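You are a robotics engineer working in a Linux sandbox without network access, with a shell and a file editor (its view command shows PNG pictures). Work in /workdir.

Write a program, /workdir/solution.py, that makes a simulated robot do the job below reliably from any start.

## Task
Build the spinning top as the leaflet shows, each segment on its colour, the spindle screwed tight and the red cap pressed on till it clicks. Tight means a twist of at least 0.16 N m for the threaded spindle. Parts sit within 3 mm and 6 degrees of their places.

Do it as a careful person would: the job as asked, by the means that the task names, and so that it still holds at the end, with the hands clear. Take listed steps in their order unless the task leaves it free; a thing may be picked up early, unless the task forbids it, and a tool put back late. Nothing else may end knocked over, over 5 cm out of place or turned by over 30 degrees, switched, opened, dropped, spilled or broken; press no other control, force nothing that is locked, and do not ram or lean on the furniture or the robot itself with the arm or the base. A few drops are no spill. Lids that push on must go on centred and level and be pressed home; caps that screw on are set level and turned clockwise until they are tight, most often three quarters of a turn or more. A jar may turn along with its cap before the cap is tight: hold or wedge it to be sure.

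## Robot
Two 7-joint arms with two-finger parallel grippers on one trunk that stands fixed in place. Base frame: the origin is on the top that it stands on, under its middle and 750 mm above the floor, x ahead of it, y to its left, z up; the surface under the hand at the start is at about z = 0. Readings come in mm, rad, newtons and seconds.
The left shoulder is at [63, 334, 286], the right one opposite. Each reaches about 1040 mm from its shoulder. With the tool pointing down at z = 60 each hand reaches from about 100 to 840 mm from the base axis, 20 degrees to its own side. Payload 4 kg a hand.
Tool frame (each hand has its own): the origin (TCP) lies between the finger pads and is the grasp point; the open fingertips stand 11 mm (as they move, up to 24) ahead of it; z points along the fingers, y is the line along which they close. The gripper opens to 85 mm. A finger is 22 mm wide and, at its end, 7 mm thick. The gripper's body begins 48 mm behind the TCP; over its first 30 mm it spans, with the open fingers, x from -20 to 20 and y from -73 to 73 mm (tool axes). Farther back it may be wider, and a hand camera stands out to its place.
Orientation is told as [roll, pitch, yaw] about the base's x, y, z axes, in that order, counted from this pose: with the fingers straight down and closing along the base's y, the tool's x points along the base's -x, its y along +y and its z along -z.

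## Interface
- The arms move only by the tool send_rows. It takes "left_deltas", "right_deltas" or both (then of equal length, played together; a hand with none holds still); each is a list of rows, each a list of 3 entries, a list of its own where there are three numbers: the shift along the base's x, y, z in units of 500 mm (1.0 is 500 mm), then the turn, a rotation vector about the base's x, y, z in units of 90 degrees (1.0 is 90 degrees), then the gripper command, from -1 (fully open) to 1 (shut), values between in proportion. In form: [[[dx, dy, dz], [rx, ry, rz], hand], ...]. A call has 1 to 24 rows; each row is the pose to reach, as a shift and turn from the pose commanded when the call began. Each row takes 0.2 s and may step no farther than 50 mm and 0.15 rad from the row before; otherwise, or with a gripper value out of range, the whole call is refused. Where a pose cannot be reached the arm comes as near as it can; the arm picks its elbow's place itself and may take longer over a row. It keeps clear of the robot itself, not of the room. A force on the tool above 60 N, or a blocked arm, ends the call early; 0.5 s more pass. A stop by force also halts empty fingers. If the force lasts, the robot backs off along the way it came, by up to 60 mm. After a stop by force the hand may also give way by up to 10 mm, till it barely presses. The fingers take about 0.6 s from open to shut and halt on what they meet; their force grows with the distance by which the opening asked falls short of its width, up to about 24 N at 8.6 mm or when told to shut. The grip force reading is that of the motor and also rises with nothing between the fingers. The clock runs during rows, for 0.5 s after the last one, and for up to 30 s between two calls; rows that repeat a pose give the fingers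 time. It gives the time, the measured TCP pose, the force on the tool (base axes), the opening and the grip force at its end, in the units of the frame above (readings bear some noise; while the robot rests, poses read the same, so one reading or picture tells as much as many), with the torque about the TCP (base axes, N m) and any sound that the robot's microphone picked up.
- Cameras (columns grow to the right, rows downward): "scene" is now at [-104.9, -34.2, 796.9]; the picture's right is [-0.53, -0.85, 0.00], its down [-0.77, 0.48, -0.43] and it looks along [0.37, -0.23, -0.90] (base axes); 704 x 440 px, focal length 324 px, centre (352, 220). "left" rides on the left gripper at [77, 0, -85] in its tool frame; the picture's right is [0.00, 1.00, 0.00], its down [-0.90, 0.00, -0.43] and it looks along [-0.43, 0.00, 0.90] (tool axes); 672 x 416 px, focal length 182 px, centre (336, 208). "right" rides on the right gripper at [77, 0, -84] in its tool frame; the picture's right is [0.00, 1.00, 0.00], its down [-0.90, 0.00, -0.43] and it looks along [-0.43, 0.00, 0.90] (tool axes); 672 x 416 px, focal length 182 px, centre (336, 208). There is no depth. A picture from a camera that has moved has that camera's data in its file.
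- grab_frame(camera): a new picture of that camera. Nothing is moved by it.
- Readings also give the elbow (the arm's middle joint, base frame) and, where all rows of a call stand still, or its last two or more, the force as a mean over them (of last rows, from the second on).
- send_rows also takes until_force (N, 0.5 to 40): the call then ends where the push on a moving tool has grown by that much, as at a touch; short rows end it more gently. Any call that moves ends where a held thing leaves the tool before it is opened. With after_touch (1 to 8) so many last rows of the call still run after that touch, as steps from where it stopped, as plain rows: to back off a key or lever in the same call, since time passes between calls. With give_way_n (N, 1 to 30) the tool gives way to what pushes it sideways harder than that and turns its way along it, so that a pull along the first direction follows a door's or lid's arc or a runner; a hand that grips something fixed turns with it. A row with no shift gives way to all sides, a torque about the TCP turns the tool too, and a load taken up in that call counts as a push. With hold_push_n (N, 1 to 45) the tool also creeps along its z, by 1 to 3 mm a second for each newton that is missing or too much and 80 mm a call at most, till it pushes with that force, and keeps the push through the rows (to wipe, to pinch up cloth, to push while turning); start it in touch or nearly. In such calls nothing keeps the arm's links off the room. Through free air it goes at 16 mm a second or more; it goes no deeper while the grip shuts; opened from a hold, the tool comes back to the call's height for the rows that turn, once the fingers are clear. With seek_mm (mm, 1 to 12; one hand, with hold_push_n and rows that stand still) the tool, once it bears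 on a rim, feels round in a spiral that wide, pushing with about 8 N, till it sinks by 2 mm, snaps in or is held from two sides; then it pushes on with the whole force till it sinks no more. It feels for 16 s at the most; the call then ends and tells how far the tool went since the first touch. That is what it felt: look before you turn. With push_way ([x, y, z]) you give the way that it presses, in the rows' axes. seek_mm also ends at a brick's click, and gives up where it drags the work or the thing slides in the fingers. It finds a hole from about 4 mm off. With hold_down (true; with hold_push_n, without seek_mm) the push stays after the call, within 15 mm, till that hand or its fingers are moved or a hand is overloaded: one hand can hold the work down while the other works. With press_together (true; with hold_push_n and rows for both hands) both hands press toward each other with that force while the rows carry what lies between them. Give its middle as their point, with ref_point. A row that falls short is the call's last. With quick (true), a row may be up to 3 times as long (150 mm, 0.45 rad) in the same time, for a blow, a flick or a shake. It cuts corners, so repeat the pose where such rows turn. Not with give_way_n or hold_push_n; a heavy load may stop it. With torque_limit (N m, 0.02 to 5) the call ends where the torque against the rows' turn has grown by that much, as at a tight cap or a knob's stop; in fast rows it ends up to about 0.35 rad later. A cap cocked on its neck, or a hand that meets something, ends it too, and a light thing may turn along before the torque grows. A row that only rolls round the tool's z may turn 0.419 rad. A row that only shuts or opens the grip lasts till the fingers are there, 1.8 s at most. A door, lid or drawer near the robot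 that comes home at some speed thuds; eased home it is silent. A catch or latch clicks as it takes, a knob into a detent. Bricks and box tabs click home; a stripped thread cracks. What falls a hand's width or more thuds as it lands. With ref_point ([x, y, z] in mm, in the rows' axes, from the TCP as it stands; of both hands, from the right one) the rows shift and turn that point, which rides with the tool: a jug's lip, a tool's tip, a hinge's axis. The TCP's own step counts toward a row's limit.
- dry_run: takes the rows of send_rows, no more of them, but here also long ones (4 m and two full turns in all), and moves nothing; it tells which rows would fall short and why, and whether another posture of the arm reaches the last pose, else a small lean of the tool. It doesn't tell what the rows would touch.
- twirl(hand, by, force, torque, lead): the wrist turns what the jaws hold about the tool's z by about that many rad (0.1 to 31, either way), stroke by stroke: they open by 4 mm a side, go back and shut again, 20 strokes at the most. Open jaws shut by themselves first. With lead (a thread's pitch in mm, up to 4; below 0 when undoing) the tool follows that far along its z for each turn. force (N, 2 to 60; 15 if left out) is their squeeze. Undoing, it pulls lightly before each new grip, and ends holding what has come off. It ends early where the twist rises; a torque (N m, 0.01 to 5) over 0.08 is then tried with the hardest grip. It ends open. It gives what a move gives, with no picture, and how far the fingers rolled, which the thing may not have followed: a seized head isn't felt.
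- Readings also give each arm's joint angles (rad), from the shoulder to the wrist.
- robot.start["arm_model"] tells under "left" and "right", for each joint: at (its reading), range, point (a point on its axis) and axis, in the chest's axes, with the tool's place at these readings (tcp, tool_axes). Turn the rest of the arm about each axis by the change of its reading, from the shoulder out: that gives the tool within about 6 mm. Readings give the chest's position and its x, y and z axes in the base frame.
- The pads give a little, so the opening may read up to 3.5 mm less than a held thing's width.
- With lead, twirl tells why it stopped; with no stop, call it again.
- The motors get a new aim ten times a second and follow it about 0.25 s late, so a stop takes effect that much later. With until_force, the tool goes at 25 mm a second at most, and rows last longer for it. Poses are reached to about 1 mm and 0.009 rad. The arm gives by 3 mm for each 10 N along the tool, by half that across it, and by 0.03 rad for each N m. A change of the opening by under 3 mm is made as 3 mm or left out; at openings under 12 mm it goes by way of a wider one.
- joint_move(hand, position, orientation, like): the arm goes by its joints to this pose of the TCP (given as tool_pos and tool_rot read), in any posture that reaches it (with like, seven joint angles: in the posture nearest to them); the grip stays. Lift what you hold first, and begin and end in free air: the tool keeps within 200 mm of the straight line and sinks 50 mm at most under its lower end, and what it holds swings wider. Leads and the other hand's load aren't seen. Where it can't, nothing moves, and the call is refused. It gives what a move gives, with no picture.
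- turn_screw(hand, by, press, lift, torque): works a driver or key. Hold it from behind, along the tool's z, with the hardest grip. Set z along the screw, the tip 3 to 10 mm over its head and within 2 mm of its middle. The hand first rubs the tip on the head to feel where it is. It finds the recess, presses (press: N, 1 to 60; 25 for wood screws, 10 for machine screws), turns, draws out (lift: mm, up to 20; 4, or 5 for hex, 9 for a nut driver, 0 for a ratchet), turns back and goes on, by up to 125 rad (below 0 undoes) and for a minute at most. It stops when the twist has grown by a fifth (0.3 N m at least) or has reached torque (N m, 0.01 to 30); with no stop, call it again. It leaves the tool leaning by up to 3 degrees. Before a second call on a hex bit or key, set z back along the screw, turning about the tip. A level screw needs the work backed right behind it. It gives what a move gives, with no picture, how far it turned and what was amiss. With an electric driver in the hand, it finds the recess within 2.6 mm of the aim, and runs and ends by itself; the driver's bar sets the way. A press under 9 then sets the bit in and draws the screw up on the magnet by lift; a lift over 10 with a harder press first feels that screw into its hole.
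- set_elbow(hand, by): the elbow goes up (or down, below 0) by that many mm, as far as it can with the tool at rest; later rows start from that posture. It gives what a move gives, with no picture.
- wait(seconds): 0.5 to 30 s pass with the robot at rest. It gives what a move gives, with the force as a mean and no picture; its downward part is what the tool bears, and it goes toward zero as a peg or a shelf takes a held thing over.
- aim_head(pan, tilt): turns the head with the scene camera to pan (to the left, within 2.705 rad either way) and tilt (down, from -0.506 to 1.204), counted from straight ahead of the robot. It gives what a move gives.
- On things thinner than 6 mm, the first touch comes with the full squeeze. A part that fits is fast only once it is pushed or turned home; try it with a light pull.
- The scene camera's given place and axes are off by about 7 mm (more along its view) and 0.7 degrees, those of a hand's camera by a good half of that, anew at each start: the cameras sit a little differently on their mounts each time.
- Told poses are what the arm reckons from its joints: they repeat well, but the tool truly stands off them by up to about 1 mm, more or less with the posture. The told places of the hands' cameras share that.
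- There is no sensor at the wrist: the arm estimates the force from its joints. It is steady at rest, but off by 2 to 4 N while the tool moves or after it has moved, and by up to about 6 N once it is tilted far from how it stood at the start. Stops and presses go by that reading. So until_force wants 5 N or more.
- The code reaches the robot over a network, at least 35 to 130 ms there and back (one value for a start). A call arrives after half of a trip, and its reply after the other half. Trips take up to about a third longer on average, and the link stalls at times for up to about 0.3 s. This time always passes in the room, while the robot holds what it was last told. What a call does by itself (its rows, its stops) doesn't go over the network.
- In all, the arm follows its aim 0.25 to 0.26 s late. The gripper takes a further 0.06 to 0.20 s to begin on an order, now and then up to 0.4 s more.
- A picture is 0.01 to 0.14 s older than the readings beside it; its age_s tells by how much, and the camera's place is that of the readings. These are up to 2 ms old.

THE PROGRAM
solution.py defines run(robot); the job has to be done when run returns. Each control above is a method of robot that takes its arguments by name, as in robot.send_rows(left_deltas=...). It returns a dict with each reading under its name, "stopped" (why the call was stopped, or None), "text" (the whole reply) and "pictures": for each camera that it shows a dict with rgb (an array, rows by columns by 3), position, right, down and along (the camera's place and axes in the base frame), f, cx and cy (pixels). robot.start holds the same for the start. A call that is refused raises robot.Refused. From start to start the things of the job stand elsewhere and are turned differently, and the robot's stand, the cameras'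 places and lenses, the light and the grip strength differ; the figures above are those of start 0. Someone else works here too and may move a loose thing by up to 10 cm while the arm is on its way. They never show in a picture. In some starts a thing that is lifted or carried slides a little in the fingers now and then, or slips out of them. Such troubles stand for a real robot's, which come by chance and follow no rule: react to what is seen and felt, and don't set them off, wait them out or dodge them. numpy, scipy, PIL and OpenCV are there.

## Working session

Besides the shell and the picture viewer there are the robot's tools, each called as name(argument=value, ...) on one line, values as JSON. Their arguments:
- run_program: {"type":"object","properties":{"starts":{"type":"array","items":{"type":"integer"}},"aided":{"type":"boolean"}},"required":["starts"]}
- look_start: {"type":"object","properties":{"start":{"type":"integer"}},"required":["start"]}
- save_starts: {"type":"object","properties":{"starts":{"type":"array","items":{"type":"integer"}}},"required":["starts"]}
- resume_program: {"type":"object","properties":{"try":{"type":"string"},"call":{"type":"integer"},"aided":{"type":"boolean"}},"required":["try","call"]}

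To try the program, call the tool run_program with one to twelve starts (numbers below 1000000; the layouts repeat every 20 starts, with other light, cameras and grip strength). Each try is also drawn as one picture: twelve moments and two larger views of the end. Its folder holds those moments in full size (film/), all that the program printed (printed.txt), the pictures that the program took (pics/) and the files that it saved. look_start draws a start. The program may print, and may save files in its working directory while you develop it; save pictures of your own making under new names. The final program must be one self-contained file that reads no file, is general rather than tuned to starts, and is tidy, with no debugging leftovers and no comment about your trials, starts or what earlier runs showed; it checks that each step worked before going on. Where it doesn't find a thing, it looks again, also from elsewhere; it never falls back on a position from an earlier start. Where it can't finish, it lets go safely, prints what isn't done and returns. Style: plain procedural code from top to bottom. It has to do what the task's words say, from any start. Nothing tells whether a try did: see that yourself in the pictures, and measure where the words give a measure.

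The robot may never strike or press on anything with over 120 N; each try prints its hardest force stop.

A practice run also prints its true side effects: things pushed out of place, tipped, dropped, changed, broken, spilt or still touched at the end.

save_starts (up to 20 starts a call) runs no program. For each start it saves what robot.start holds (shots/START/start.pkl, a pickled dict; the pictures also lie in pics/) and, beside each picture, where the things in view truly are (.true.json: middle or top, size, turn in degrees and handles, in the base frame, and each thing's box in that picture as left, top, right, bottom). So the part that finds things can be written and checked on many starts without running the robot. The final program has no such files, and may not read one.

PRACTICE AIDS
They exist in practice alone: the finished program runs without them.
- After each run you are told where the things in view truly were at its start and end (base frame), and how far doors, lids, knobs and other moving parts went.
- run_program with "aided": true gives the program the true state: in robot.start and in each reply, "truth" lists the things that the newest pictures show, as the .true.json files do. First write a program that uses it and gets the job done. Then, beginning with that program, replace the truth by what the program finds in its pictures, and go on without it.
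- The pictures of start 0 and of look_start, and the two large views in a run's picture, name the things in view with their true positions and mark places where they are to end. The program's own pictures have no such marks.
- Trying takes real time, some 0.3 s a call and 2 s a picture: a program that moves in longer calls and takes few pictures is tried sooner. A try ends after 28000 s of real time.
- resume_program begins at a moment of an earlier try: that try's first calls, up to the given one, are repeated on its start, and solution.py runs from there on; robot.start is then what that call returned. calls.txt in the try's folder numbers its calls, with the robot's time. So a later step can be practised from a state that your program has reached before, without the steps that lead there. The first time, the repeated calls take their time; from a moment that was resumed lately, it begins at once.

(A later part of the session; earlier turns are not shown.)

```bash
cd /workdir && sed -n 1,420p src/b_vision.py
```

```text
# ---------------------------------------------------------------- pictures

# Hue ranges in the plane of log(R/G), log(B/G), with the mat's colour at the origin.
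HUES = {"red": (-11, 22), "orange": (-48, -11), "yellow": (-95, -48), "green": (-155, -110), "blue": (85, 150)}
# Weights of R, G and B under which a thing is brighter than what lies round it.
CONTRAST = {"red": (0.3, -1, 0), "orange": (0.3, 0, -1), "yellow": (0.6, 0, -0.75), "blue": (-1, 0, 0.3),
            "green": (-0.7, 0.4, -0.7), "grey": (0.8, -1.6, 1.0), "white": (0.5, -0.8, 0.3)}


def told_frame(picture):
    return frame(picture["position"], np.stack([picture[k] for k in ("right", "down", "along")], 1))


def view_of(picture, camera):
    """A picture with its camera's frame and the robot's pose at that moment; a hand's camera rides on its tool."""
    told = tool_frame(camera) @ job["camera in tool"][camera] if camera in HANDS else told_frame(picture)
    view = {"rgb": picture["rgb"].astype(np.float32), "told": told, "f": picture["f"], "camera": camera,
            "centre": np.array([picture["cx"], picture["cy"]]) - 0.5,
            "arms": [c for hand in HANDS if hand != camera for c in arm_capsules(hand)], "fingers": []}
    if camera in HANDS:
        view["tool"] = tool_frame(camera)
        view["arms"] += arm_capsules(camera)[:2]
        half = job["reading"][camera + "_grip_width"] / 2
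        tip = fingertip(2 * half)
        for s in (-1, 1):
            pad = box((-11, 11), (s * half, s * (half + 8)), (tip - 38, tip))
            link = box((-14, 14), (s * (half + 4), s * (half + 24)), (tip - 60, tip - 36))
            root = box((-20, 20), (s * 8, s * 73), (-78, -70))
            view["fingers"] += [pad, np.vstack([link, box((-8, 8), (s * (half + 10),), (tip - 12,))]),
                                np.vstack([link, root])]
        view["fingers"] = [apply(view["tool"], p) for p in view["fingers"] + [box((-15, 15), (-38, 38), (-48, -78))]]
    return mounted(view, job["mount"][camera])


def mounted(view, mount):
    """The view with its camera's mounting error put right."""
    return dict(view, eye=view["told"] @ frame(mount[:3], turn_by(mount[3:6])))


def project(view, points):
    local = (np.asarray(points, float) - view["eye"][:3, 3]) @ view["eye"][:3, :3]
    return view["centre"] + view["f"] * local[..., :2] / np.maximum(local[..., 2:], 5.0)


def on_plane(view, pixels, z):
    """Where the pixels' rays meet the level plane at z; far away for rays that do not."""
    flat = (np.asarray(pixels, float) - view["centre"]) / view["f"]
    rays = np.concatenate([flat, np.ones_like(flat[..., :1])], -1) @ view["eye"][:3, :3].T
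    eye = view["eye"][:3, 3]
    return eye + rays * (z - eye[2]) / np.minimum(rays[..., 2:], -1e-3)


def sample(image, pixels, blend=cv2.INTER_LINEAR):
    pixels = pixels.astype(np.float32)
    return cv2.remap(image, pixels[..., 0], pixels[..., 1], blend, borderMode=cv2.BORDER_CONSTANT)


def paint(view, pieces, size=None, corner=(0, 0)):
    """A mask of convex pieces, of the whole picture or of a window."""
    mask = np.zeros(size or view["rgb"].shape[:2], np.uint8)
    for piece in pieces:
        pixels = np.clip(project(view, piece) - corner, -20000, 20000)
        cv2.fillConvexPoly(mask, cv2.convexHull(np.round(pixels * 8).astype(np.int32)), 1, shift=3)
    return mask


def capsule_points(view, capsule):
    """Points on the part of a capsule that lies before the camera."""
    a, b, radius = capsule
    eye = view["eye"]
    ball = np.vstack([ring(radius, 0, 12), ring(radius, 0, 12)[:, ::-1], ring(radius, 0, 12)[:, (0, 2, 1)]])
    points = (np.linspace(a, b, 8)[:, None] + ball).reshape(-1, 3)
    return points[(points - eye[:3, 3]) @ eye[:3, 2] > 20]


def colours(view):
    """Masks of the colours in a view, all judged against the mat's own colour."""
    if "colours" in view:
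        return view["colours"]
    logs = np.log(cv2.GaussianBlur(view["rgb"], (0, 0), 0.8) + 6)
    rows, columns = np.mgrid[:logs.shape[0]:4, :logs.shape[1]:4]
    spots, some = on_plane(view, np.stack([columns, rows], -1), 0.0), logs[::4, ::4]
    some = some[(np.hypot(spots[..., 0] - 250, spots[..., 1]) < 750) & (some[..., 1] > np.log(45))]
    tint = some[:, (0, 2)] - some[:, 1:2]
    greenness = -tint.sum(1)
    centre = np.median(tint[abs(greenness - np.percentile(greenness, 85)) < 0.03], axis=0)
    for _ in range(3):
        mat = np.linalg.norm(tint - centre, axis=1) < 0.06
        centre = np.median(tint[mat], axis=0)
    light = logs.mean(-1) - np.median(some[mat].mean(1))
    a, b = logs[..., 0] - logs[..., 1] - centre[0], logs[..., 2] - logs[..., 1] - centre[1]
    hue, strength = np.degrees(np.arctan2(b, a)), np.hypot(a, b)
    masks = {name: (hue > low) & (hue <= high) & (light > -1.7) & (strength > (0.22 if name == "green" else 0.36))
             for name, (low, high) in HUES.items()}
    a, b = cv2.GaussianBlur(a, (0, 0), 0.8), cv2.GaussianBlur(b, (0, 0), 0.8)
    masks["plain"] = (a > -0.03) & (b > 0) & (a + b > 0.125) & (np.hypot(a, b) < 0.36) & (light > -1.2)
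    masks["strength"], masks["blueness"] = strength, b - a
    coloured = cv2.dilate(np.uint8(np.any([masks[name] for name in HUES], axis=0)), np.ones((9, 9), np.uint8))
    masks["grey"] = masks["plain"] & (coloured == 0)
    masks["mat"] = (np.hypot(a, b) < 0.085) & (light > -0.9)
    weight = cv2.GaussianBlur(masks["mat"].astype(np.float32), (0, 0), 20) + 1e-3
    masks["light"] = light - cv2.GaussianBlur(light * masks["mat"], (0, 0), 20) / weight
    view["colours"] = masks
    return masks


def coloured_like(view, name):
    masks = colours(view)
    return masks["red"] | masks["orange"] if name in ("sleeve", "cap") else masks[COLOUR[name]]


def blobs(mask, least=6):
    """The pixels (column, row) of each patch of a mask."""
    mask = cv2.morphologyEx(mask.astype(np.uint8), cv2.MORPH_CLOSE, np.ones((3, 3), np.uint8))
    count, labels, stats, _ = cv2.connectedComponentsWithStats(mask)
    found = []
    for label in range(1, count):
        left, top, width, height, area = stats[label]
        if area >= least:
            found.append(np.argwhere(labels[top:top + height, left:left + width] == label)[:, ::-1] + (left, top))
    return found


def hidden(view, with_body=True):
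    """A mask of what the robot, the leaflet and the stand cover."""
    pieces = [capsule_points(view, capsule) for capsule in view["arms"] + MAST]
    pieces = [piece for piece in pieces if len(piece) > 2] + view["fingers"]
    if "leaflet" in job:
        pieces.append(leaflet_corners(job["leaflet"]))
    if with_body and view["camera"] in job["body"]:
        stand = [box((-58, 58), (-58, 58), (0, 8)), lathe((55, 8), (58, 90), corners=6), lathe((14, 90), (14, job["top"]))]
        pieces += [apply(job["body"][view["camera"]], piece) for piece in stand]
    return paint(view, pieces) > 0


# ---------------------------------------------------------------- finding things

def find_mat(view):
    """The mat's extent: least x, greatest x, least y, greatest y."""
    xs, ys = np.arange(-400.0, 1000, 10), np.arange(-1100.0, 1100, 10)
    grid = np.stack(np.meshgrid(xs, ys, [0.0], indexing="ij"), -1)[:, :, 0]
    mat = sample(colours(view)["mat"].astype(np.uint8), project(view, grid), cv2.INTER_NEAREST)
    cells = max(blobs(cv2.morphologyEx(mat, cv2.MORPH_OPEN, np.ones((3, 3), np.uint8))), key=len)
    return np.r_[np.percentile(xs[cells[:, 1]], (0.3, 99.7)), np.percentile(ys[cells[:, 0]], (0.3, 99.7))]


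def find_leaflet(view):
    """x, y and yaw of the leaflet: its face is bright and plain within its outline."""
    masks = colours(view)
    seen = ~paint(view, [p for p in (capsule_points(view, c) for c in view["arms"]) if len(p) > 2]).astype(bool)
    paper = np.clip(masks["light"], -0.3, 0.4) + 0.4 * masks["grey"] - 0.2 * masks["mat"]
    layers = np.dstack([paper * seen, seen]).astype(np.float32)
    corners = leaflet_corners((0, 0, 0))
    inside, outside = [], []
    for i, count in enumerate((16, 12, 8, 12)):
        a, b = corners[i], corners[(i + 1) % 4]
        inward = corners[(i + 2) % 4] - b
        inward /= np.linalg.norm(inward)
        edge = a + np.linspace(0.04, 0.96, count)[:, None] * (b - a)
        inside.append(edge + 5 * inward)
        outside.append(edge - 7 * inward)
    rims = np.vstack(inside + outside)
    best = np.array([520.0, 0.0, 0.0])
    for spans, steps in (((260, 480, 0.6), (8, 12, 0.05)), ((10, 14, 0.06), (2, 2, 0.01))):
        xs, ys, yaws = [c + np.arange(-s, s + d / 2, d) for c, s, d in zip(best, spans, steps)]
        shifts = np.stack(np.meshgrid(xs, ys, [0.0]), -1).reshape(-1, 3)
        top = -np.inf
        for yaw in yaws:
            values = sample(layers, project(view, shifts[:, None] + rims @ turn_z(yaw).T))
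            within, without = np.split(values, 2, axis=1)
            score = ((within[..., 0] - without[..., 0]) * within[..., 1] * without[..., 1]).mean(1)
            if score.max() > top:
                top, best = score.max(), np.r_[shifts[score.argmax(), :2], yaw]
    return best if top > 0.15 else None


def find_body(view):
    """The body's frame from its three colour patches; its x points to the red one."""
    free = ~hidden(view, with_body=False)
    spots = [[on_plane(view, blob.mean(0), FLOOR_Z) for blob in blobs(colours(view)[colour] & free)]
             for colour in SEGMENTS]
    best, least = None, 9.0
    for trio in ((r, y, b) for r in spots[0] for y in spots[1] if np.linalg.norm(r - y) < 80 for b in spots[2]):
        centre = np.mean(trio, axis=0)
        spokes = np.array([turn_z(-i * 2 * PI / 3) @ (spot - centre) for i, spot in enumerate(trio)])
        yaw = bearing(spokes.mean(0))
        misfit = np.linalg.norm(spokes - turn_z(yaw) @ (33.0, 0, 0), axis=1).max()
        if misfit < least:
            best, least = frame(centre * (1, 1, 0), turn_z(yaw)), misfit
    return best


def searchable(view, spots, near, within):
    """Whether spots lie on the mat, close enough to the camera, and near a given point."""
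    low_x, high_x, low_y, high_y = job["mat"]
    x, y, eye = spots[..., 0], spots[..., 1], view["eye"][:3, 3]
    reach = np.inf if view["camera"] == "scene" or near is not None else min(1.6 * eye[2], 480.0)
    good = (low_x < x) & (x < high_x) & (low_y < y) & (y < high_y) & (np.hypot(x - eye[0], y - eye[1]) < reach)
    local = (spots - np.r_[job["leaflet"][:2], 0]) @ turn_z(job["leaflet"][2])
    good &= (local[..., 0] < 5 - LEAFLET_DEPTH / 2) | (abs(local[..., 1]) > LEAFLET_WIDTH / 2 + 10)
    return good if near is None else good & (np.hypot(x - near[0], y - near[1]) < within)


def find_lid(view, near, within):
    """Where the clear lid may stand, told by its boss: a pale ring round a dark hole."""
    limits = job["mat"] if near is None else np.repeat(near[:2], 2) + np.array([-1, 1, -1, 1]) * (within + 30)
    grid = np.stack(np.meshgrid(np.arange(*limits[:2], 1.5), np.arange(*limits[2:], 1.5), [36.0]), -1)[:, :, 0]
    pixels, light = project(view, grid), np.clip(colours(view)["light"], -1, 0.6)
    free = (sample(np.uint8(~view["hidden"]), pixels, cv2.INTER_NEAREST) > 0) & searchable(view, grid, near, within)
    plan = sample(light, pixels)
    x, y = np.meshgrid(np.arange(-16, 17) * 1.5, np.arange(-16, 17) * 1.5)

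    def sectors(inner, outer, count):
        band = (np.hypot(x, y) >= inner) & (np.hypot(x, y) <= outer)
        kernels = [np.float32(band & (np.floor(np.arctan2(y, x) / (2 * PI) % 1 * count) == k)) for k in range(count)]
        return np.sort([cv2.filter2D(plan, -1, kernel / kernel.sum()) for kernel in kernels], axis=0)

    boss = sectors(7, 11, 6)[:3].mean(0)
    shade = 0.0 if near is None else 0.3
    score = np.minimum(boss - sectors(0, 3, 1)[0], boss - sectors(17, 22, 6)[2] + shade) * free
    found = []
    for i, j in np.argwhere((score > 0.11) & (score == cv2.dilate(score, np.ones((15, 15), np.uint8)))):
        shades = sample(light, project(view, grid[i, j] + ring(13.3, 0, 72))[None])[0]
        yaw = np.angle(shades @ np.exp(6j * np.arange(72) * 2 * PI / 72)) / 6
        found.append((min(0.3 + 1.3 * score[i, j], 0.95), frame(grid[i, j] * (1, 1, 0), turn_z(yaw))))
    return sorted(found, key=lambda f: -f[0])


def match_blob(view, name, blob, covered):
    """For each way to rest, the frame in which a part covers a blob best, as (share of overlap, frame)."""
    pieces, centre = SHAPE[name], blob.mean(0)
    spot = on_plane(view, centre, np.vstack(pieces)[:, 2].mean())
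    reach = int(np.abs(project(view, spot + box((-50, 50), (-50, 50), (-20, 50))) - centre).max().clip(0, 200)) + 4
    corner, size = np.round(centre).astype(int) - reach, (2 * reach, 2 * reach)
    window = cv2.warpAffine(np.uint8(~covered), np.float32([[1, 0, -corner[0]], [0, 1, -corner[1]]]), size)
    shown = np.zeros(size, np.uint8)
    if name in ("ballast", "sleeve", "cap"):
        cv2.fillConvexPoly(shown, cv2.convexHull((blob - corner).astype(np.int32)), 1)
    else:
        within = blob[(np.abs(blob - corner - reach + 0.5) < reach).all(1)] - corner
        shown[within[:, 1], within[:, 0]] = 1
    shown &= window
    if not shown.any():
        return []
    centre = np.argwhere(shown).mean(0)[::-1] + corner

    def overlap(yaw, rest):
        place = resting(name, 0, 0, yaw, rest)
        height = apply(place, np.vstack(pieces)).mean(0)
        place[:2, 3] = (on_plane(view, centre, height[2]) - height)[:2]
        for _ in range(3):
            drawn = paint(view, [apply(place, piece) for piece in pieces], size, corner)
            moments = cv2.moments(drawn & window, True)
            if not moments["m00"]:
                return 0.0, place
            at = np.array([moments["m10"], moments["m01"]]) / moments["m00"] + corner
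            place[:2, 3] += (on_plane(view, centre, height[2]) - on_plane(view, at, height[2]))[:2]
        share = (drawn & shown).sum() / ((drawn & window) | shown).sum() - 0.06 * (rest != RESTS[name][0])
        return share * min(1.0, 0.4 + 0.8 * moments["m00"] / drawn.sum()), place

    matches, any_rest = [], name in ("spindle", "sleeve") or name in job["unsure"]
    for rest in RESTS[name] if any_rest else RESTS[name][:1]:
        yaws = np.arange(0, 2 * PI, 0.2) if rest[0] or name in SEGMENTS else [0.0]
        yaw = max(yaws, key=lambda y: overlap(y, rest)[0])
        matches.append(max((overlap(yaw + d, rest) for d in (0, -0.05, 0.05, -0.1, 0.1)), key=lambda m: m[0]))
    return matches


def find_part(view, name, near=None, within=150.0):
    """Where a loose part may rest on the mat, as (share of overlap, frame), the best first."""
    if "hidden" not in view:
        view["hidden"] = hidden(view)
    if name == "lid":
        return find_lid(view, near, within)
    masks, covered, pieces, found = colours(view), view["hidden"], SHAPE[name], []
    for blob in blobs(coloured_like(view, name) & ~covered):
        if COLOUR[name] in HUES:
            strength = masks["strength"][blob[:, 1], blob[:, 0]]
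            blob = blob[strength > 0.45 * np.percentile(strength, 80)]
        spot = on_plane(view, blob.mean(0), np.vstack(pieces)[:, 2].mean())
        if not searchable(view, spot, near, within):
            continue
        area = paint(view, [apply(resting(name, spot[0], spot[1], 0, RESTS[name][0]), p) for p in pieces]).sum()
        if area < 20 or not 0.2 < len(blob) / area < 2.2 or masks[COLOUR[name]][blob[:, 1], blob[:, 0]].mean() < 0.4:
            continue
        trust = 1 - 0.5 * (name == "ballast") * (masks["light"][blob[:, 1], blob[:, 0]] > 0.3).mean()
        found += [(trust * share, place) for share, place in match_blob(view, name, blob, covered) if trust * share > 0.35]
    return sorted(found, key=lambda f: -f[0])


# ---------------------------------------------------------------- fitting outlines

def edge_samples(view, features):
    """Points along the visible outlines of features, each (points, colour weights, kind).

    A "solid" hides the outlines of the other solids and is brighter than its ground. So is a "face",
    which shows from one side only, and a "patch", which need not be convex. A "brink" may also be a
    step in shade either way, "metal" is a solid with such brinks, and a "line" is a thin bright one.
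    """
    pixels = [project(view, points).astype(np.float32) for points, _, _ in features]
    loops = [np.arange(len(p)) if f[2] == "patch" else cv2.convexHull(p, returnPoints=False)[:, 0]
             for p, f in zip(pixels, features)]
    if "screen" not in view:
        view["screen"] = cv2.dilate(paint(view, view["fingers"]), np.ones((5, 5), np.uint8))
    samples, first = [], np.cumsum([0] + [len(p) for p in pixels])
    for k, (loop, (_, weights, kind)) in enumerate(zip(loops, features)):
        if kind == "face" and cv2.contourArea(pixels[k], True) > -12:
            continue
        corners = pixels[k][loop]
        sides = np.roll(corners, -1, 0) - corners
        lengths = np.linalg.norm(sides, axis=1) + 1e-9
        ends = np.r_[0, np.cumsum(lengths)]
        run = np.arange(0, min(ends[-1], 2000), 1.5)
        i = np.searchsorted(ends, run, side="right") - 1
        share = (run - ends[i]) / lengths[i]
        spots = corners[i] + share[:, None] * sides[i]
        normals = sides[i, ::-1] * (1, -1) / lengths[i, None] * np.sign(cv2.contourArea(corners, True))
        keep = (lengths[i] < 8) | (np.minimum(share, 1 - share) * lengths[i] > 2)
        keep &= sample(1 - view["screen"], spots[None], cv2.INTER_NEAREST)[0] > 0
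        for j, other in enumerate(features):
            if j != k and kind == other[2] in ("solid", "metal"):
                keep &= np.array([cv2.pointPolygonTest(pixels[j][loops[j]], (float(u), float(v)), True) < -1.5
                                  for u, v in spots])
        if keep.any():
            samples.append((first[k] + loop[i][keep], first[k] + np.roll(loop, -1)[i][keep], share[keep],
                            spots[keep], normals[keep], weights, kind))
    return samples


def seek_edges(view, spots, normals, weights, kind, reach):
    """The nearest strong edge across each spot: how far off it is, and whether there is one."""
    steps = np.arange(-reach - 1.5, reach + 1.51, 0.25)
    across = spots[:, None] + steps[:, None] * normals[:, None]
    tangent = (normals[:, ::-1] * (1, -1))[:, None]
    profile = sum(sample(view["rgb"], across + k * tangent, cv2.INTER_CUBIC) for k in (-0.8, 0, 0.8)) / 3
    if kind == "line":
        response = (profile[:, 6:-6] - (profile[:, :-12] + profile[:, 12:]) / 2) @ weights
    else:
        step = profile[:, 3:-9] - profile[:, 9:-3]
        response = step @ weights
        if kind in ("brink", "metal"):
            response = np.hypot(step @ np.float32((0.3, 0.59, 0.11)), np.maximum(response, 0))
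    peak, rows = response.argmax(1), np.arange(len(spots))
    inner = np.clip(peak, 1, response.shape[1] - 2)
    before, top, after = (response[rows, inner + d] for d in (-1, 0, 1))
    offset = steps[6 + inner] + 0.125 * np.clip((before - after) / np.minimum(before - 2 * top + after, -1e-6), -2, 2)
    return offset, (peak == inner) & (top > max(3.5, 0.25 * np.percentile(top, 75)))


def fit(model, spread, reaches=(5, 3, 2, 1.5, 1.5)):
    """Finds the change of a model's numbers that lays its outlines on the edges in its views.

    model(change) gives a list of (view, features); spread is how far each number is thought to be
    off, 0 holding it. Each outline may also swell or shrink a little, as blur makes it.
    Returns the change and the share of the outlines that lies on an edge.
    """
    spread = np.asarray(spread, float)
    free, change = np.flatnonzero(spread), np.zeros(len(spread))

    def pixels(numbers):
        return np.vstack([project(view, points) for view, features in model(numbers) for points, _, _ in features])

    for reach in reaches:
        parts, start, total = [], 0, 0
        for view, features in model(change):
            for a, b, share, spots, normals, weights, kind in edge_samples(view, features):
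                offset, good = seek_edges(view, spots, normals, np.array(weights, np.float32), kind, reach)
                edges, outline = spots + offset[:, None] * normals, np.full(len(good), len(parts))
                parts.append([v[good] for v in (start + a, start + b, share, edges, normals, outline)])
                total += len(good)
            start += sum(len(points) for points, _, _ in features)
        if sum(len(part[0]) for part in parts) < 12:
            return change, 0.0
        a, b, share, edges, normals, outline = (np.concatenate(v) for v in zip(*parts))

        def misses(numbers):
            at = pixels(numbers)
            return ((at[a] + share[:, None] * (at[b] - at[a]) - edges) * normals).sum(1)

        miss = misses(change)
        slopes = [(misses(change + np.eye(len(spread))[k] * spread * 0.01) - miss) / 0.01 for k in free]
        slopes = np.stack(slopes + [0.25 * (outline == k) for k in range(len(parts))], 1)
        step, so_far = np.zeros(slopes.shape[1]), np.r_[change[free] / spread[free], np.zeros(len(parts))]
        for scale in (reach, reach / 2, reach / 3, reach / 4, reach / 4):
            weight = 1 / (1 + ((miss + slopes @ step) / scale) ** 2) ** 2
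            step = -np.linalg.solve((slopes.T * weight) @ slopes + np.eye(len(step)), (slopes.T * weight) @ miss + so_far)
        change[free] += step[:len(free)] * spread[free]
    return change, (np.abs(miss + slopes @ step) < 0.7).sum() / total


def part_features(name, place):
    """The outlines that show where a part is."""
    weights, dark = CONTRAST[COLOUR[name]], (-0.4, -0.3, -0.3)
    if name == "lid":
        features = [(ring(14.2, 36, 6), weights, "brink"), (ring(5.3, 36), dark, "face")]
    elif name == "yellow" and not lies(place):
        features = [(level(SEGMENT_OUTLINE, 7.5), weights, "brink")]
    elif name == "ballast" and not lies(place):
        features = [(ring(21.7, 5.8), weights, "solid"), (SHAPE[name][1], weights, "solid"), (ring(4.9, 25.7), dark, "face")]
    else:
        features = [(piece, weights, "metal" if name == "ballast" else "solid") for piece in SHAPE[name]]
        features += [(ring(5.2, 0.3)[::-1], dark, "face")] * int(shows_hole(name, place))
    return [(apply(place, points), weights, kind) for points, weights, kind in features]


def fit_part(views, name, place, spread, reaches=(5, 3, 2, 1.5, 1.5)):
    """Refines a part's frame; spread is for its shift and turn along the base's axes."""
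    change, quality = fit(lambda c: [(view, part_features(name, nudge(place, c))) for view in views], spread, reaches)
    return nudge(place, change), quality


def hole_is_dark(view, place):
    """Whether a view shows a dark hole in the middle of a part's underside."""
    hole, brim = (np.median(sample(view["rgb"], project(view, apply(place, ring(r, 0)))[None])[0, :, 0]) for r in (3, 8))
    return hole < 0.7 * brim


def steel_in_bowl(view):
    """The share of the bowl round the post that is bluer than the bare deck, as the ballast's steel is."""
```

```bash
cd /workdir && sed -n 420,543p src/b_vision.py; cat src/d_motion.py
```

```text
    """The share of the bowl round the post that is bluer than the bare deck, as the ballast's steel is."""
    deck = level([[30, -5], [30, 5], [36, -4], [36, 4], [42, 0]], FLOOR_Z)
    deck = np.vstack([deck @ turn_z(turn).T for turn in (PI / 3, PI, -PI / 3)])
    deck, bowl = (sample(colours(view)["blueness"], project(view, apply(job["body"][view["camera"]], points))[None])
                  for points in (deck, lathe((12, 61), (15, 61), (18, 61))))
    return (bowl > np.median(deck) + 0.045).mean()


def body_features(body, bare=SEGMENTS):
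    """The body's rim and those of its patches that are still bare."""
    features = [(apply(body, ring(RIM_RADIUS, RIM_Z, 6)), (0.5, 0, 0.5), "line")]
    weights = {"red": (1, -1, 0), "yellow": (0.5, 0.5, -1), "blue": (-1, 0, 1)}
    return features + [(apply(body, patch_points(i)), weights[colour], "patch")
                       for i, colour in enumerate(SEGMENTS) if colour in bare]


def fit_mount(views, body):
    """A hand camera's mounting error and the body's frame, from views of the body from several sides."""
    def model(change):
        features = body_features(nudge(body, change[6:]))
        return [(mounted(view, change[:6]), features) for view in views]

    change, quality = fit(model, (4, 4, 4, 0.01, 0.01, 0.01, 10, 10, 0.4, 0, 0, 0.1), (8, 5, 3, 2, 1.5, 1.5))
    return change[:6], nudge(body, change[6:]), quality


def body_seen(view, name, held):
    """The body's frame as it looks past a held part, which takes out the error of the arm's posture."""
    body, bare = job["body"][view["camera"]], SEGMENTS[max(0, ORDER.index(name) - 1):]
    view = {key: value for key, value in view.items() if key != "screen"}
    view["fingers"] = view["fingers"] + [apply(view["tool"] @ held, piece) for piece in SHAPE[name]]
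    change, quality = fit(lambda c: [(view, body_features(nudge(body, c), bare))], (2, 2, 0, 0, 0, 0.04), (4, 3, 2, 1.5))
    log("  body", change[:2].round(2), round(np.degrees(change[5]), 1), round(quality, 2))  # DEV
    return nudge(body, change) if quality > 0.7 else body


def has_moved(name, before, after, by):
    points = np.vstack(SHAPE[name])
    return np.linalg.norm(apply(before, points) - apply(after, points), axis=1).max() > by


def fit_held(view, name, held, way, start, spread, reaches=(4, 3, 2, 1.5)):
    """Refines a held part's frame in the tool by four numbers: shifts along x, y and a way, and a turn about z."""
    def moved(change):
        x, y, along, turn = start + change
        return nudge(held, np.r_[(x, y, 0) + along * way, 0, 0, turn])

    change, quality = fit(lambda c: [(view, part_features(name, view["tool"] @ moved(c)))], spread, reaches)
    return moved(change), quality


def find_slide(view, name, held):
    """A held part's frame in the tool: the one given, unless the view shows that it has slid or turned."""
    down, spins = -view["tool"][2, :3] * (1, 0, 1), name in SEGMENTS
    starts = [(0, 0, drop, 0) for drop in (0, 5, 10, 15, -5)]
    starts += [(0, 0, 0, turn) for turn in (-0.24, -0.12, 0.12, 0.24) if spins]
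    _, as_before = fit_held(view, name, held, down, np.zeros(4), (0.3, 0.3, 0, 0.003 * spins), (2, 1.5))
    fits = [fit_held(view, name, held, down, start, (0, 0.2, 4, 0.08 * spins)) for start in starts]
    slid, quality = max(fits, key=lambda f: f[1])
    job["slide log"] = "%.2f %.2f %s %s" % (as_before, quality, (slid - held)[:3, 3].round(1), np.degrees(Rotation.from_matrix(slid[:3, :3] @ held[:3, :3].T).as_rotvec()).round())  # DEV
    gain = quality - as_before
    return slid if gain > 0.05 and has_moved(name, held, slid, 2.5 if gain < 0.25 else 1.2) else held


def signs_of(view, name, on_top):
    """Maps of a part's colour and of dark holes: 1 where a view shows it, -1 where not, 0 where it cannot tell."""
    masks, blind = colours(view), []
    if "lid" not in job["loose"]:
        blind.append(lathe((13, 90), (13, job["top"])))
    elif name != "lid":
        blind.append(lathe((5, FLOOR_Z), (5, POST_Z)))
    if not on_top:
        blind.append(lathe((50, 55), (57, 70), (57, 88)))
    elif name in SEGMENTS:
        patch = patch_points(SEGMENTS.index(name))
        blind += [patch[:4], patch[[3, 4, 5, 0]]]
    if name in ("ballast", "lid"):
        shown = masks["plain"] & (abs(masks["blueness"] - (0.02 if name == "ballast" else -0.075)) < 0.055)
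    else:
        shown = masks[COLOUR[name]] & (masks["strength"] > 0.6 * (name in ("sleeve", "cap")))
    dark = cv2.morphologyEx(masks["light"], cv2.MORPH_BLACKHAT, np.ones((19, 19), np.uint8)) > 0.45
    clear = 1 - paint(view, view["fingers"] + [apply(job["body"][view["camera"]], piece) for piece in blind])
    return np.float32([np.where(shown, 1, dark - 1), 2 * dark - 1]) * clear


def find_anyhow(views, name, middle, reach):
    """The frame of a part that lies in any way near a point, or None: random frames climb to cover its colour."""
    pieces = [lathe((14.2, 20), (14.2, 36), corners=6)] if name == "lid" else SHAPE[name]
    pieces = [piece[::2] if len(piece) > 15 else piece for piece in pieces]
    origin, dice = frame(-np.vstack(pieces).mean(0)), np.random.default_rng(len(job["failed"]))
    corners = [np.round(project(view, middle)).astype(int) - 130 for view in views]
    signs = [[cv2.warpAffine(sign, np.float32([[1, 0, -u], [0, 1, -v]]), (260, 260))
              for sign in signs_of(view, name, middle[2] > FLOOR_Z)] for view, (u, v) in zip(views, corners)]

    def cover(centred):
        place, total = centred @ origin, 0.0
        solids = [apply(place, piece) for piece in pieces]
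        holes = [points for points, _, kind in part_features(name, place) if kind == "face"]
        for view, (colour, dark), corner in zip(views, signs, corners):
            total += colour[paint(view, solids, colour.shape, corner).view(bool)].sum()
            total += 3 * dark[paint(view, holes, dark.shape, corner).view(bool)].sum()
        return total * (1 if lean_of(place) < 1.2 else 0 if name == "lid" else 0.95 if name in SEGMENTS else 1)

    steps = np.arange(-reach, reach + 1, 4.0)
    spots = middle + box(steps, steps, np.arange(-28, 29, 4.0))
    votes = sum(sample(cv2.GaussianBlur(colour, (0, 0), 6), project(view, spots)[None] - corner)[0]
                for view, (colour, _), corner in zip(views, signs, corners))
    starts = [frame(spots[i], Rotation.from_quat(dice.normal(size=4)).as_matrix())
              for i in dice.choice(np.argsort(votes)[-60:], 1000)]
    found = []
    for upward in (1,) if name == "lid" else (1, -1):
        ranked = [(cover(start), start) for start in starts if upward * start[2, 2] > 0]
        for count, step in ((24, 1.0), (12, 0.6), (6, 0.3), (4, 0.15)):
            ranked = sorted(ranked, key=lambda r: -r[0])[:count]
            for i in list(range(count)) * 60:
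                moved = nudge(ranked[i][1], step * dice.normal(size=6) * (3, 3, 4, 0.25, 0.25, 0.25))
                ranked[i] = max(ranked[i], (cover(moved), moved), key=lambda r: r[0])
        found += [(total, centred @ origin) for total, centred in ranked]
    area = sum(paint(view, [apply(found[0][1], piece) for piece in pieces]).sum() for view in views) + 1
    fits = [fit_part(views, name, place, (1.5, 1.5, 1.5, 0.08, 0.08, 0.08), (3, 2, 1.5, 1.5)) for _, place in found]
    scores = [total / area + quality for (total, _), (_, quality) in zip(found, fits)]
    job["astray log"] = sorted([(round(float(s), 2), round(float(q), 2), round(np.degrees(lean_of(p)))) for s, (p, q) in zip(scores, fits)], reverse=True)[::2]  # DEV
    job["astray place"] = fits[np.argmax(scores)][0]; log("  anyhow", name, job["astray log"], middle_of(name, job["astray place"]), true_place(name, middle_of(name, job["astray place"])))  # DEV
    return fits[np.argmax(scores)][0] if max(scores) > 1.0 else None

# ---------------------------------------------------------------- moving

class Setback(Exception):
    """A step did not work; the part is looked for and tried anew."""


def call(control, **arguments):
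    try:
        job["reading"] = getattr(job["robot"], control)(**arguments)
    except job["robot"].Refused as refusal:
        raise Setback("%s was refused: %s" % (control, refusal))
    job["heard"] += str(job["reading"].get("heard", ""))
    extra = [(k, v) for k, v in job["reading"].items() if not k.startswith(("left_", "right_", "chest", "head", "stopped", "clock", "text", "pictures", "truth")) and "joints allow" not in k]  # DEV
    if extra: log("    >", control, extra, job["reading"]["clock"])  # DEV
    return job["reading"]


def opening_of(hand):
    return job["reading"][hand + "_grip_width"]


def force_on(hand):
    return np.array(job["reading"][hand + "_force"])


def row(hand, shift=(0, 0, 0), turn=(0, 0, 0)):
    return [[float(v) / 500 for v in shift], [float(v) / (PI / 2) for v in turn], job["grip"][hand]]


def rows_to(hand, poses):
    """Rows through poses; their turns go on smoothly past half a circle."""
    tool, rows, last = tool_frame(hand), [], np.zeros(3)
    for goal in map(pose_frame, poses):
        turn = Rotation.from_matrix(goal[:3, :3] @ tool[:3, :3].T).as_rotvec()
        long_way = turn * (1 - 2 * PI / max(np.linalg.norm(turn), 1e-6))
        last = min(turn, long_way, key=lambda t: np.linalg.norm(t - last))
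        rows.append(row(hand, goal[:3, 3] - tool[:3, 3], last))
    return rows


def send(hand, rows, **options):
    """Plays rows; True if they all ran. It is a setback if a held part leaves the fingers meanwhile."""
    rows = mishap(hand, rows, options)  # DEV
    stopped = call("send_rows", **{hand + "_deltas": rows}, **options)["stopped"]
    if job["holding"] and (opening_of(job["holding"][0]) < 4 or "left the tool" in str(stopped)):
        name = job["holding"][1]
        lose_track(name)
        raise Setback("the %s slipped out of the fingers" % name)
    return not stopped


def shift(hand, by, step=20.0, **options):
    """Moves the hand in a straight line; True if nothing stopped it."""
    count = int(np.ceil(np.linalg.norm(by) / step - 1e-9))
    for done in range(0, count, 24):
        rows = [row(hand, np.asarray(by, float) * (i + 1) / count) for i in range(min(24, count - done))]
        if not send(hand, rows, **options):
            return False
    return True


def lower(hand, z, step=2.0, force=6.0):
    """Goes straight down to a height, or until the hand meets something; True if it got there."""
    return shift(hand, -UP * max(0, round(tool_frame(hand)[2, 3] - z)), step, until_force=force)


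def set_grip(hand, opening):
    job["grip"][hand] = float(np.clip(1 - 2 * opening / 85, -1, 1))
    send(hand, [row(hand)])


def trim(hand, pose):
    """Corrects the hand's pose in the whole millimetres and half degrees in which the arm aims."""
    for _ in range(3):
        tool, goal = tool_frame(hand), pose_frame(pose)
        off = goal[:3, 3] - tool[:3, 3]
        turn = Rotation.from_matrix(goal[:3, :3] @ tool[:3, :3].T).as_rotvec() / np.radians(0.5)
        off, turn = np.round(off) * (abs(off) > 0.56), np.round(turn) * (abs(turn) > 0.65) * np.radians(0.5)
        if np.linalg.norm(off) > 40 or np.linalg.norm(turn) > 0.14:
            raise Setback("the arm is not where it was sent")
        if not (off.any() or turn.any()):
            return
        send(hand, [row(hand, off, turn)])


def near(hand, pose):
    """The pose with its heading counted from the hand's present one."""
    heading = pose_now(hand)[3]
    return np.r_[pose[:3], heading + wrap(pose[3] - heading), pose[4]]


def in_reach(hand, path):
    """Whether the robot itself says that it can follow a path."""
    picked = np.unique(np.linspace(0, len(path) - 1, 24).round().astype(int))
    try:
        verdict = job["robot"].dry_run(**{hand + "_deltas": rows_to(hand, path[picked])})["text"]
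        if "short" in verdict: log("  dry", verdict[:200], path[0], path[-1], job["reading"][hand + "_joint angles"])  # DEV
        return "short" not in verdict
    except job["robot"].Refused:
        import traceback; log("  dry refused", traceback.format_exc()[-300:])  # DEV
        return False


def raise_elbow(hand):
    """Brings the elbow back up where it has sagged to one side."""
    sag = postures(hand, [pose_now(hand)])[1][0, 2] - job["reading"][hand + "_elbow"][2]
    if sag > 14:
        call("set_elbow", hand=hand, by=float(sag + 5))


def follow(hand, path):
    for piece in np.array_split(np.vstack([path, path[-1]]), len(path) // 16 + 1):
        if not send(hand, rows_to(hand, piece)):
            raise Setback("the %s arm was stopped: %s" % (hand, job["reading"]["stopped"]))
        if np.linalg.norm(tool_frame(hand)[:3, 3] - piece[-1, :3]) > 8:
            raise Setback("the %s arm fell short" % hand)
        raise_elbow(hand)


def travel(hand, goal, skip=(), load=None, then=()):
    """Takes the hand to a pose by a clear way; then are poses that it must be able to go on to."""
    for path, _ in zip(routes(hand, pose_now(hand), goal, opening_of(hand), skip, load), range(5)):
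        if in_reach(hand, np.vstack([path] + [np.tile(pose, (len(path) // 20 + 1, 1)) for pose in then])):
            job["away"].add(hand)
            follow(hand, path)
            return True
    log("  no travel", hand, pose_now(hand), goal, clearance(hand, [pose_now(hand), goal], opening_of(hand), skip, load)[0])  # DEV
    return False


def twisted(hand):
    """Whether the wrist has flipped into the posture that leaves the hand little room to turn."""
    angles = job["reading"][hand + "_joint angles"]
    return angles[5] < 0 or abs(wrap(angles[4])) > 2.4


def go_home(hand):
    """Goes by the joints to the waiting place, again if need be, until the arm stands there elbow up."""
    pose = home(hand)
    angles = Rotation.from_matrix(pose_frame(pose)[:3, :3] @ FINGERS_DOWN).as_euler("xyz")
    for _ in range(8):
        upright = not twisted(hand) and abs(job["reading"][hand + "_joint angles"][2]) < 0.45
        if upright and np.linalg.norm((pose_now(hand) - near(hand, pose)) * (1, 1, 1, 20, 20)) < 10:
            return True
        try:
            call("joint_move", hand=hand, position=pose[:3].tolist(), orientation=angles.tolist(),
                 like=postures(hand, [pose])[0][0].tolist())
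            log("  joints", hand, job["reading"][hand + "_joint angles"])  # DEV
        except Setback:
            log("  joints refused", hand)  # DEV
            continue
    return False


def park(hand):
    """Takes an empty hand to its waiting place."""
    if hand not in job["away"]:
        return
    if not travel(hand, home(hand)):
        shift(hand, UP * max(0.0, home(hand)[2] - tool_frame(hand)[2, 3]), 30)
    go_home(hand)
    job["away"].discard(hand)
    job["parked"][hand] = arm_capsules(hand)


def look(camera):
    reply = job["robot"].grab_frame(camera=camera)
    job["truth"] = reply.get("truth")  # DEV
    return view_of(reply["pictures"][camera], camera)
```

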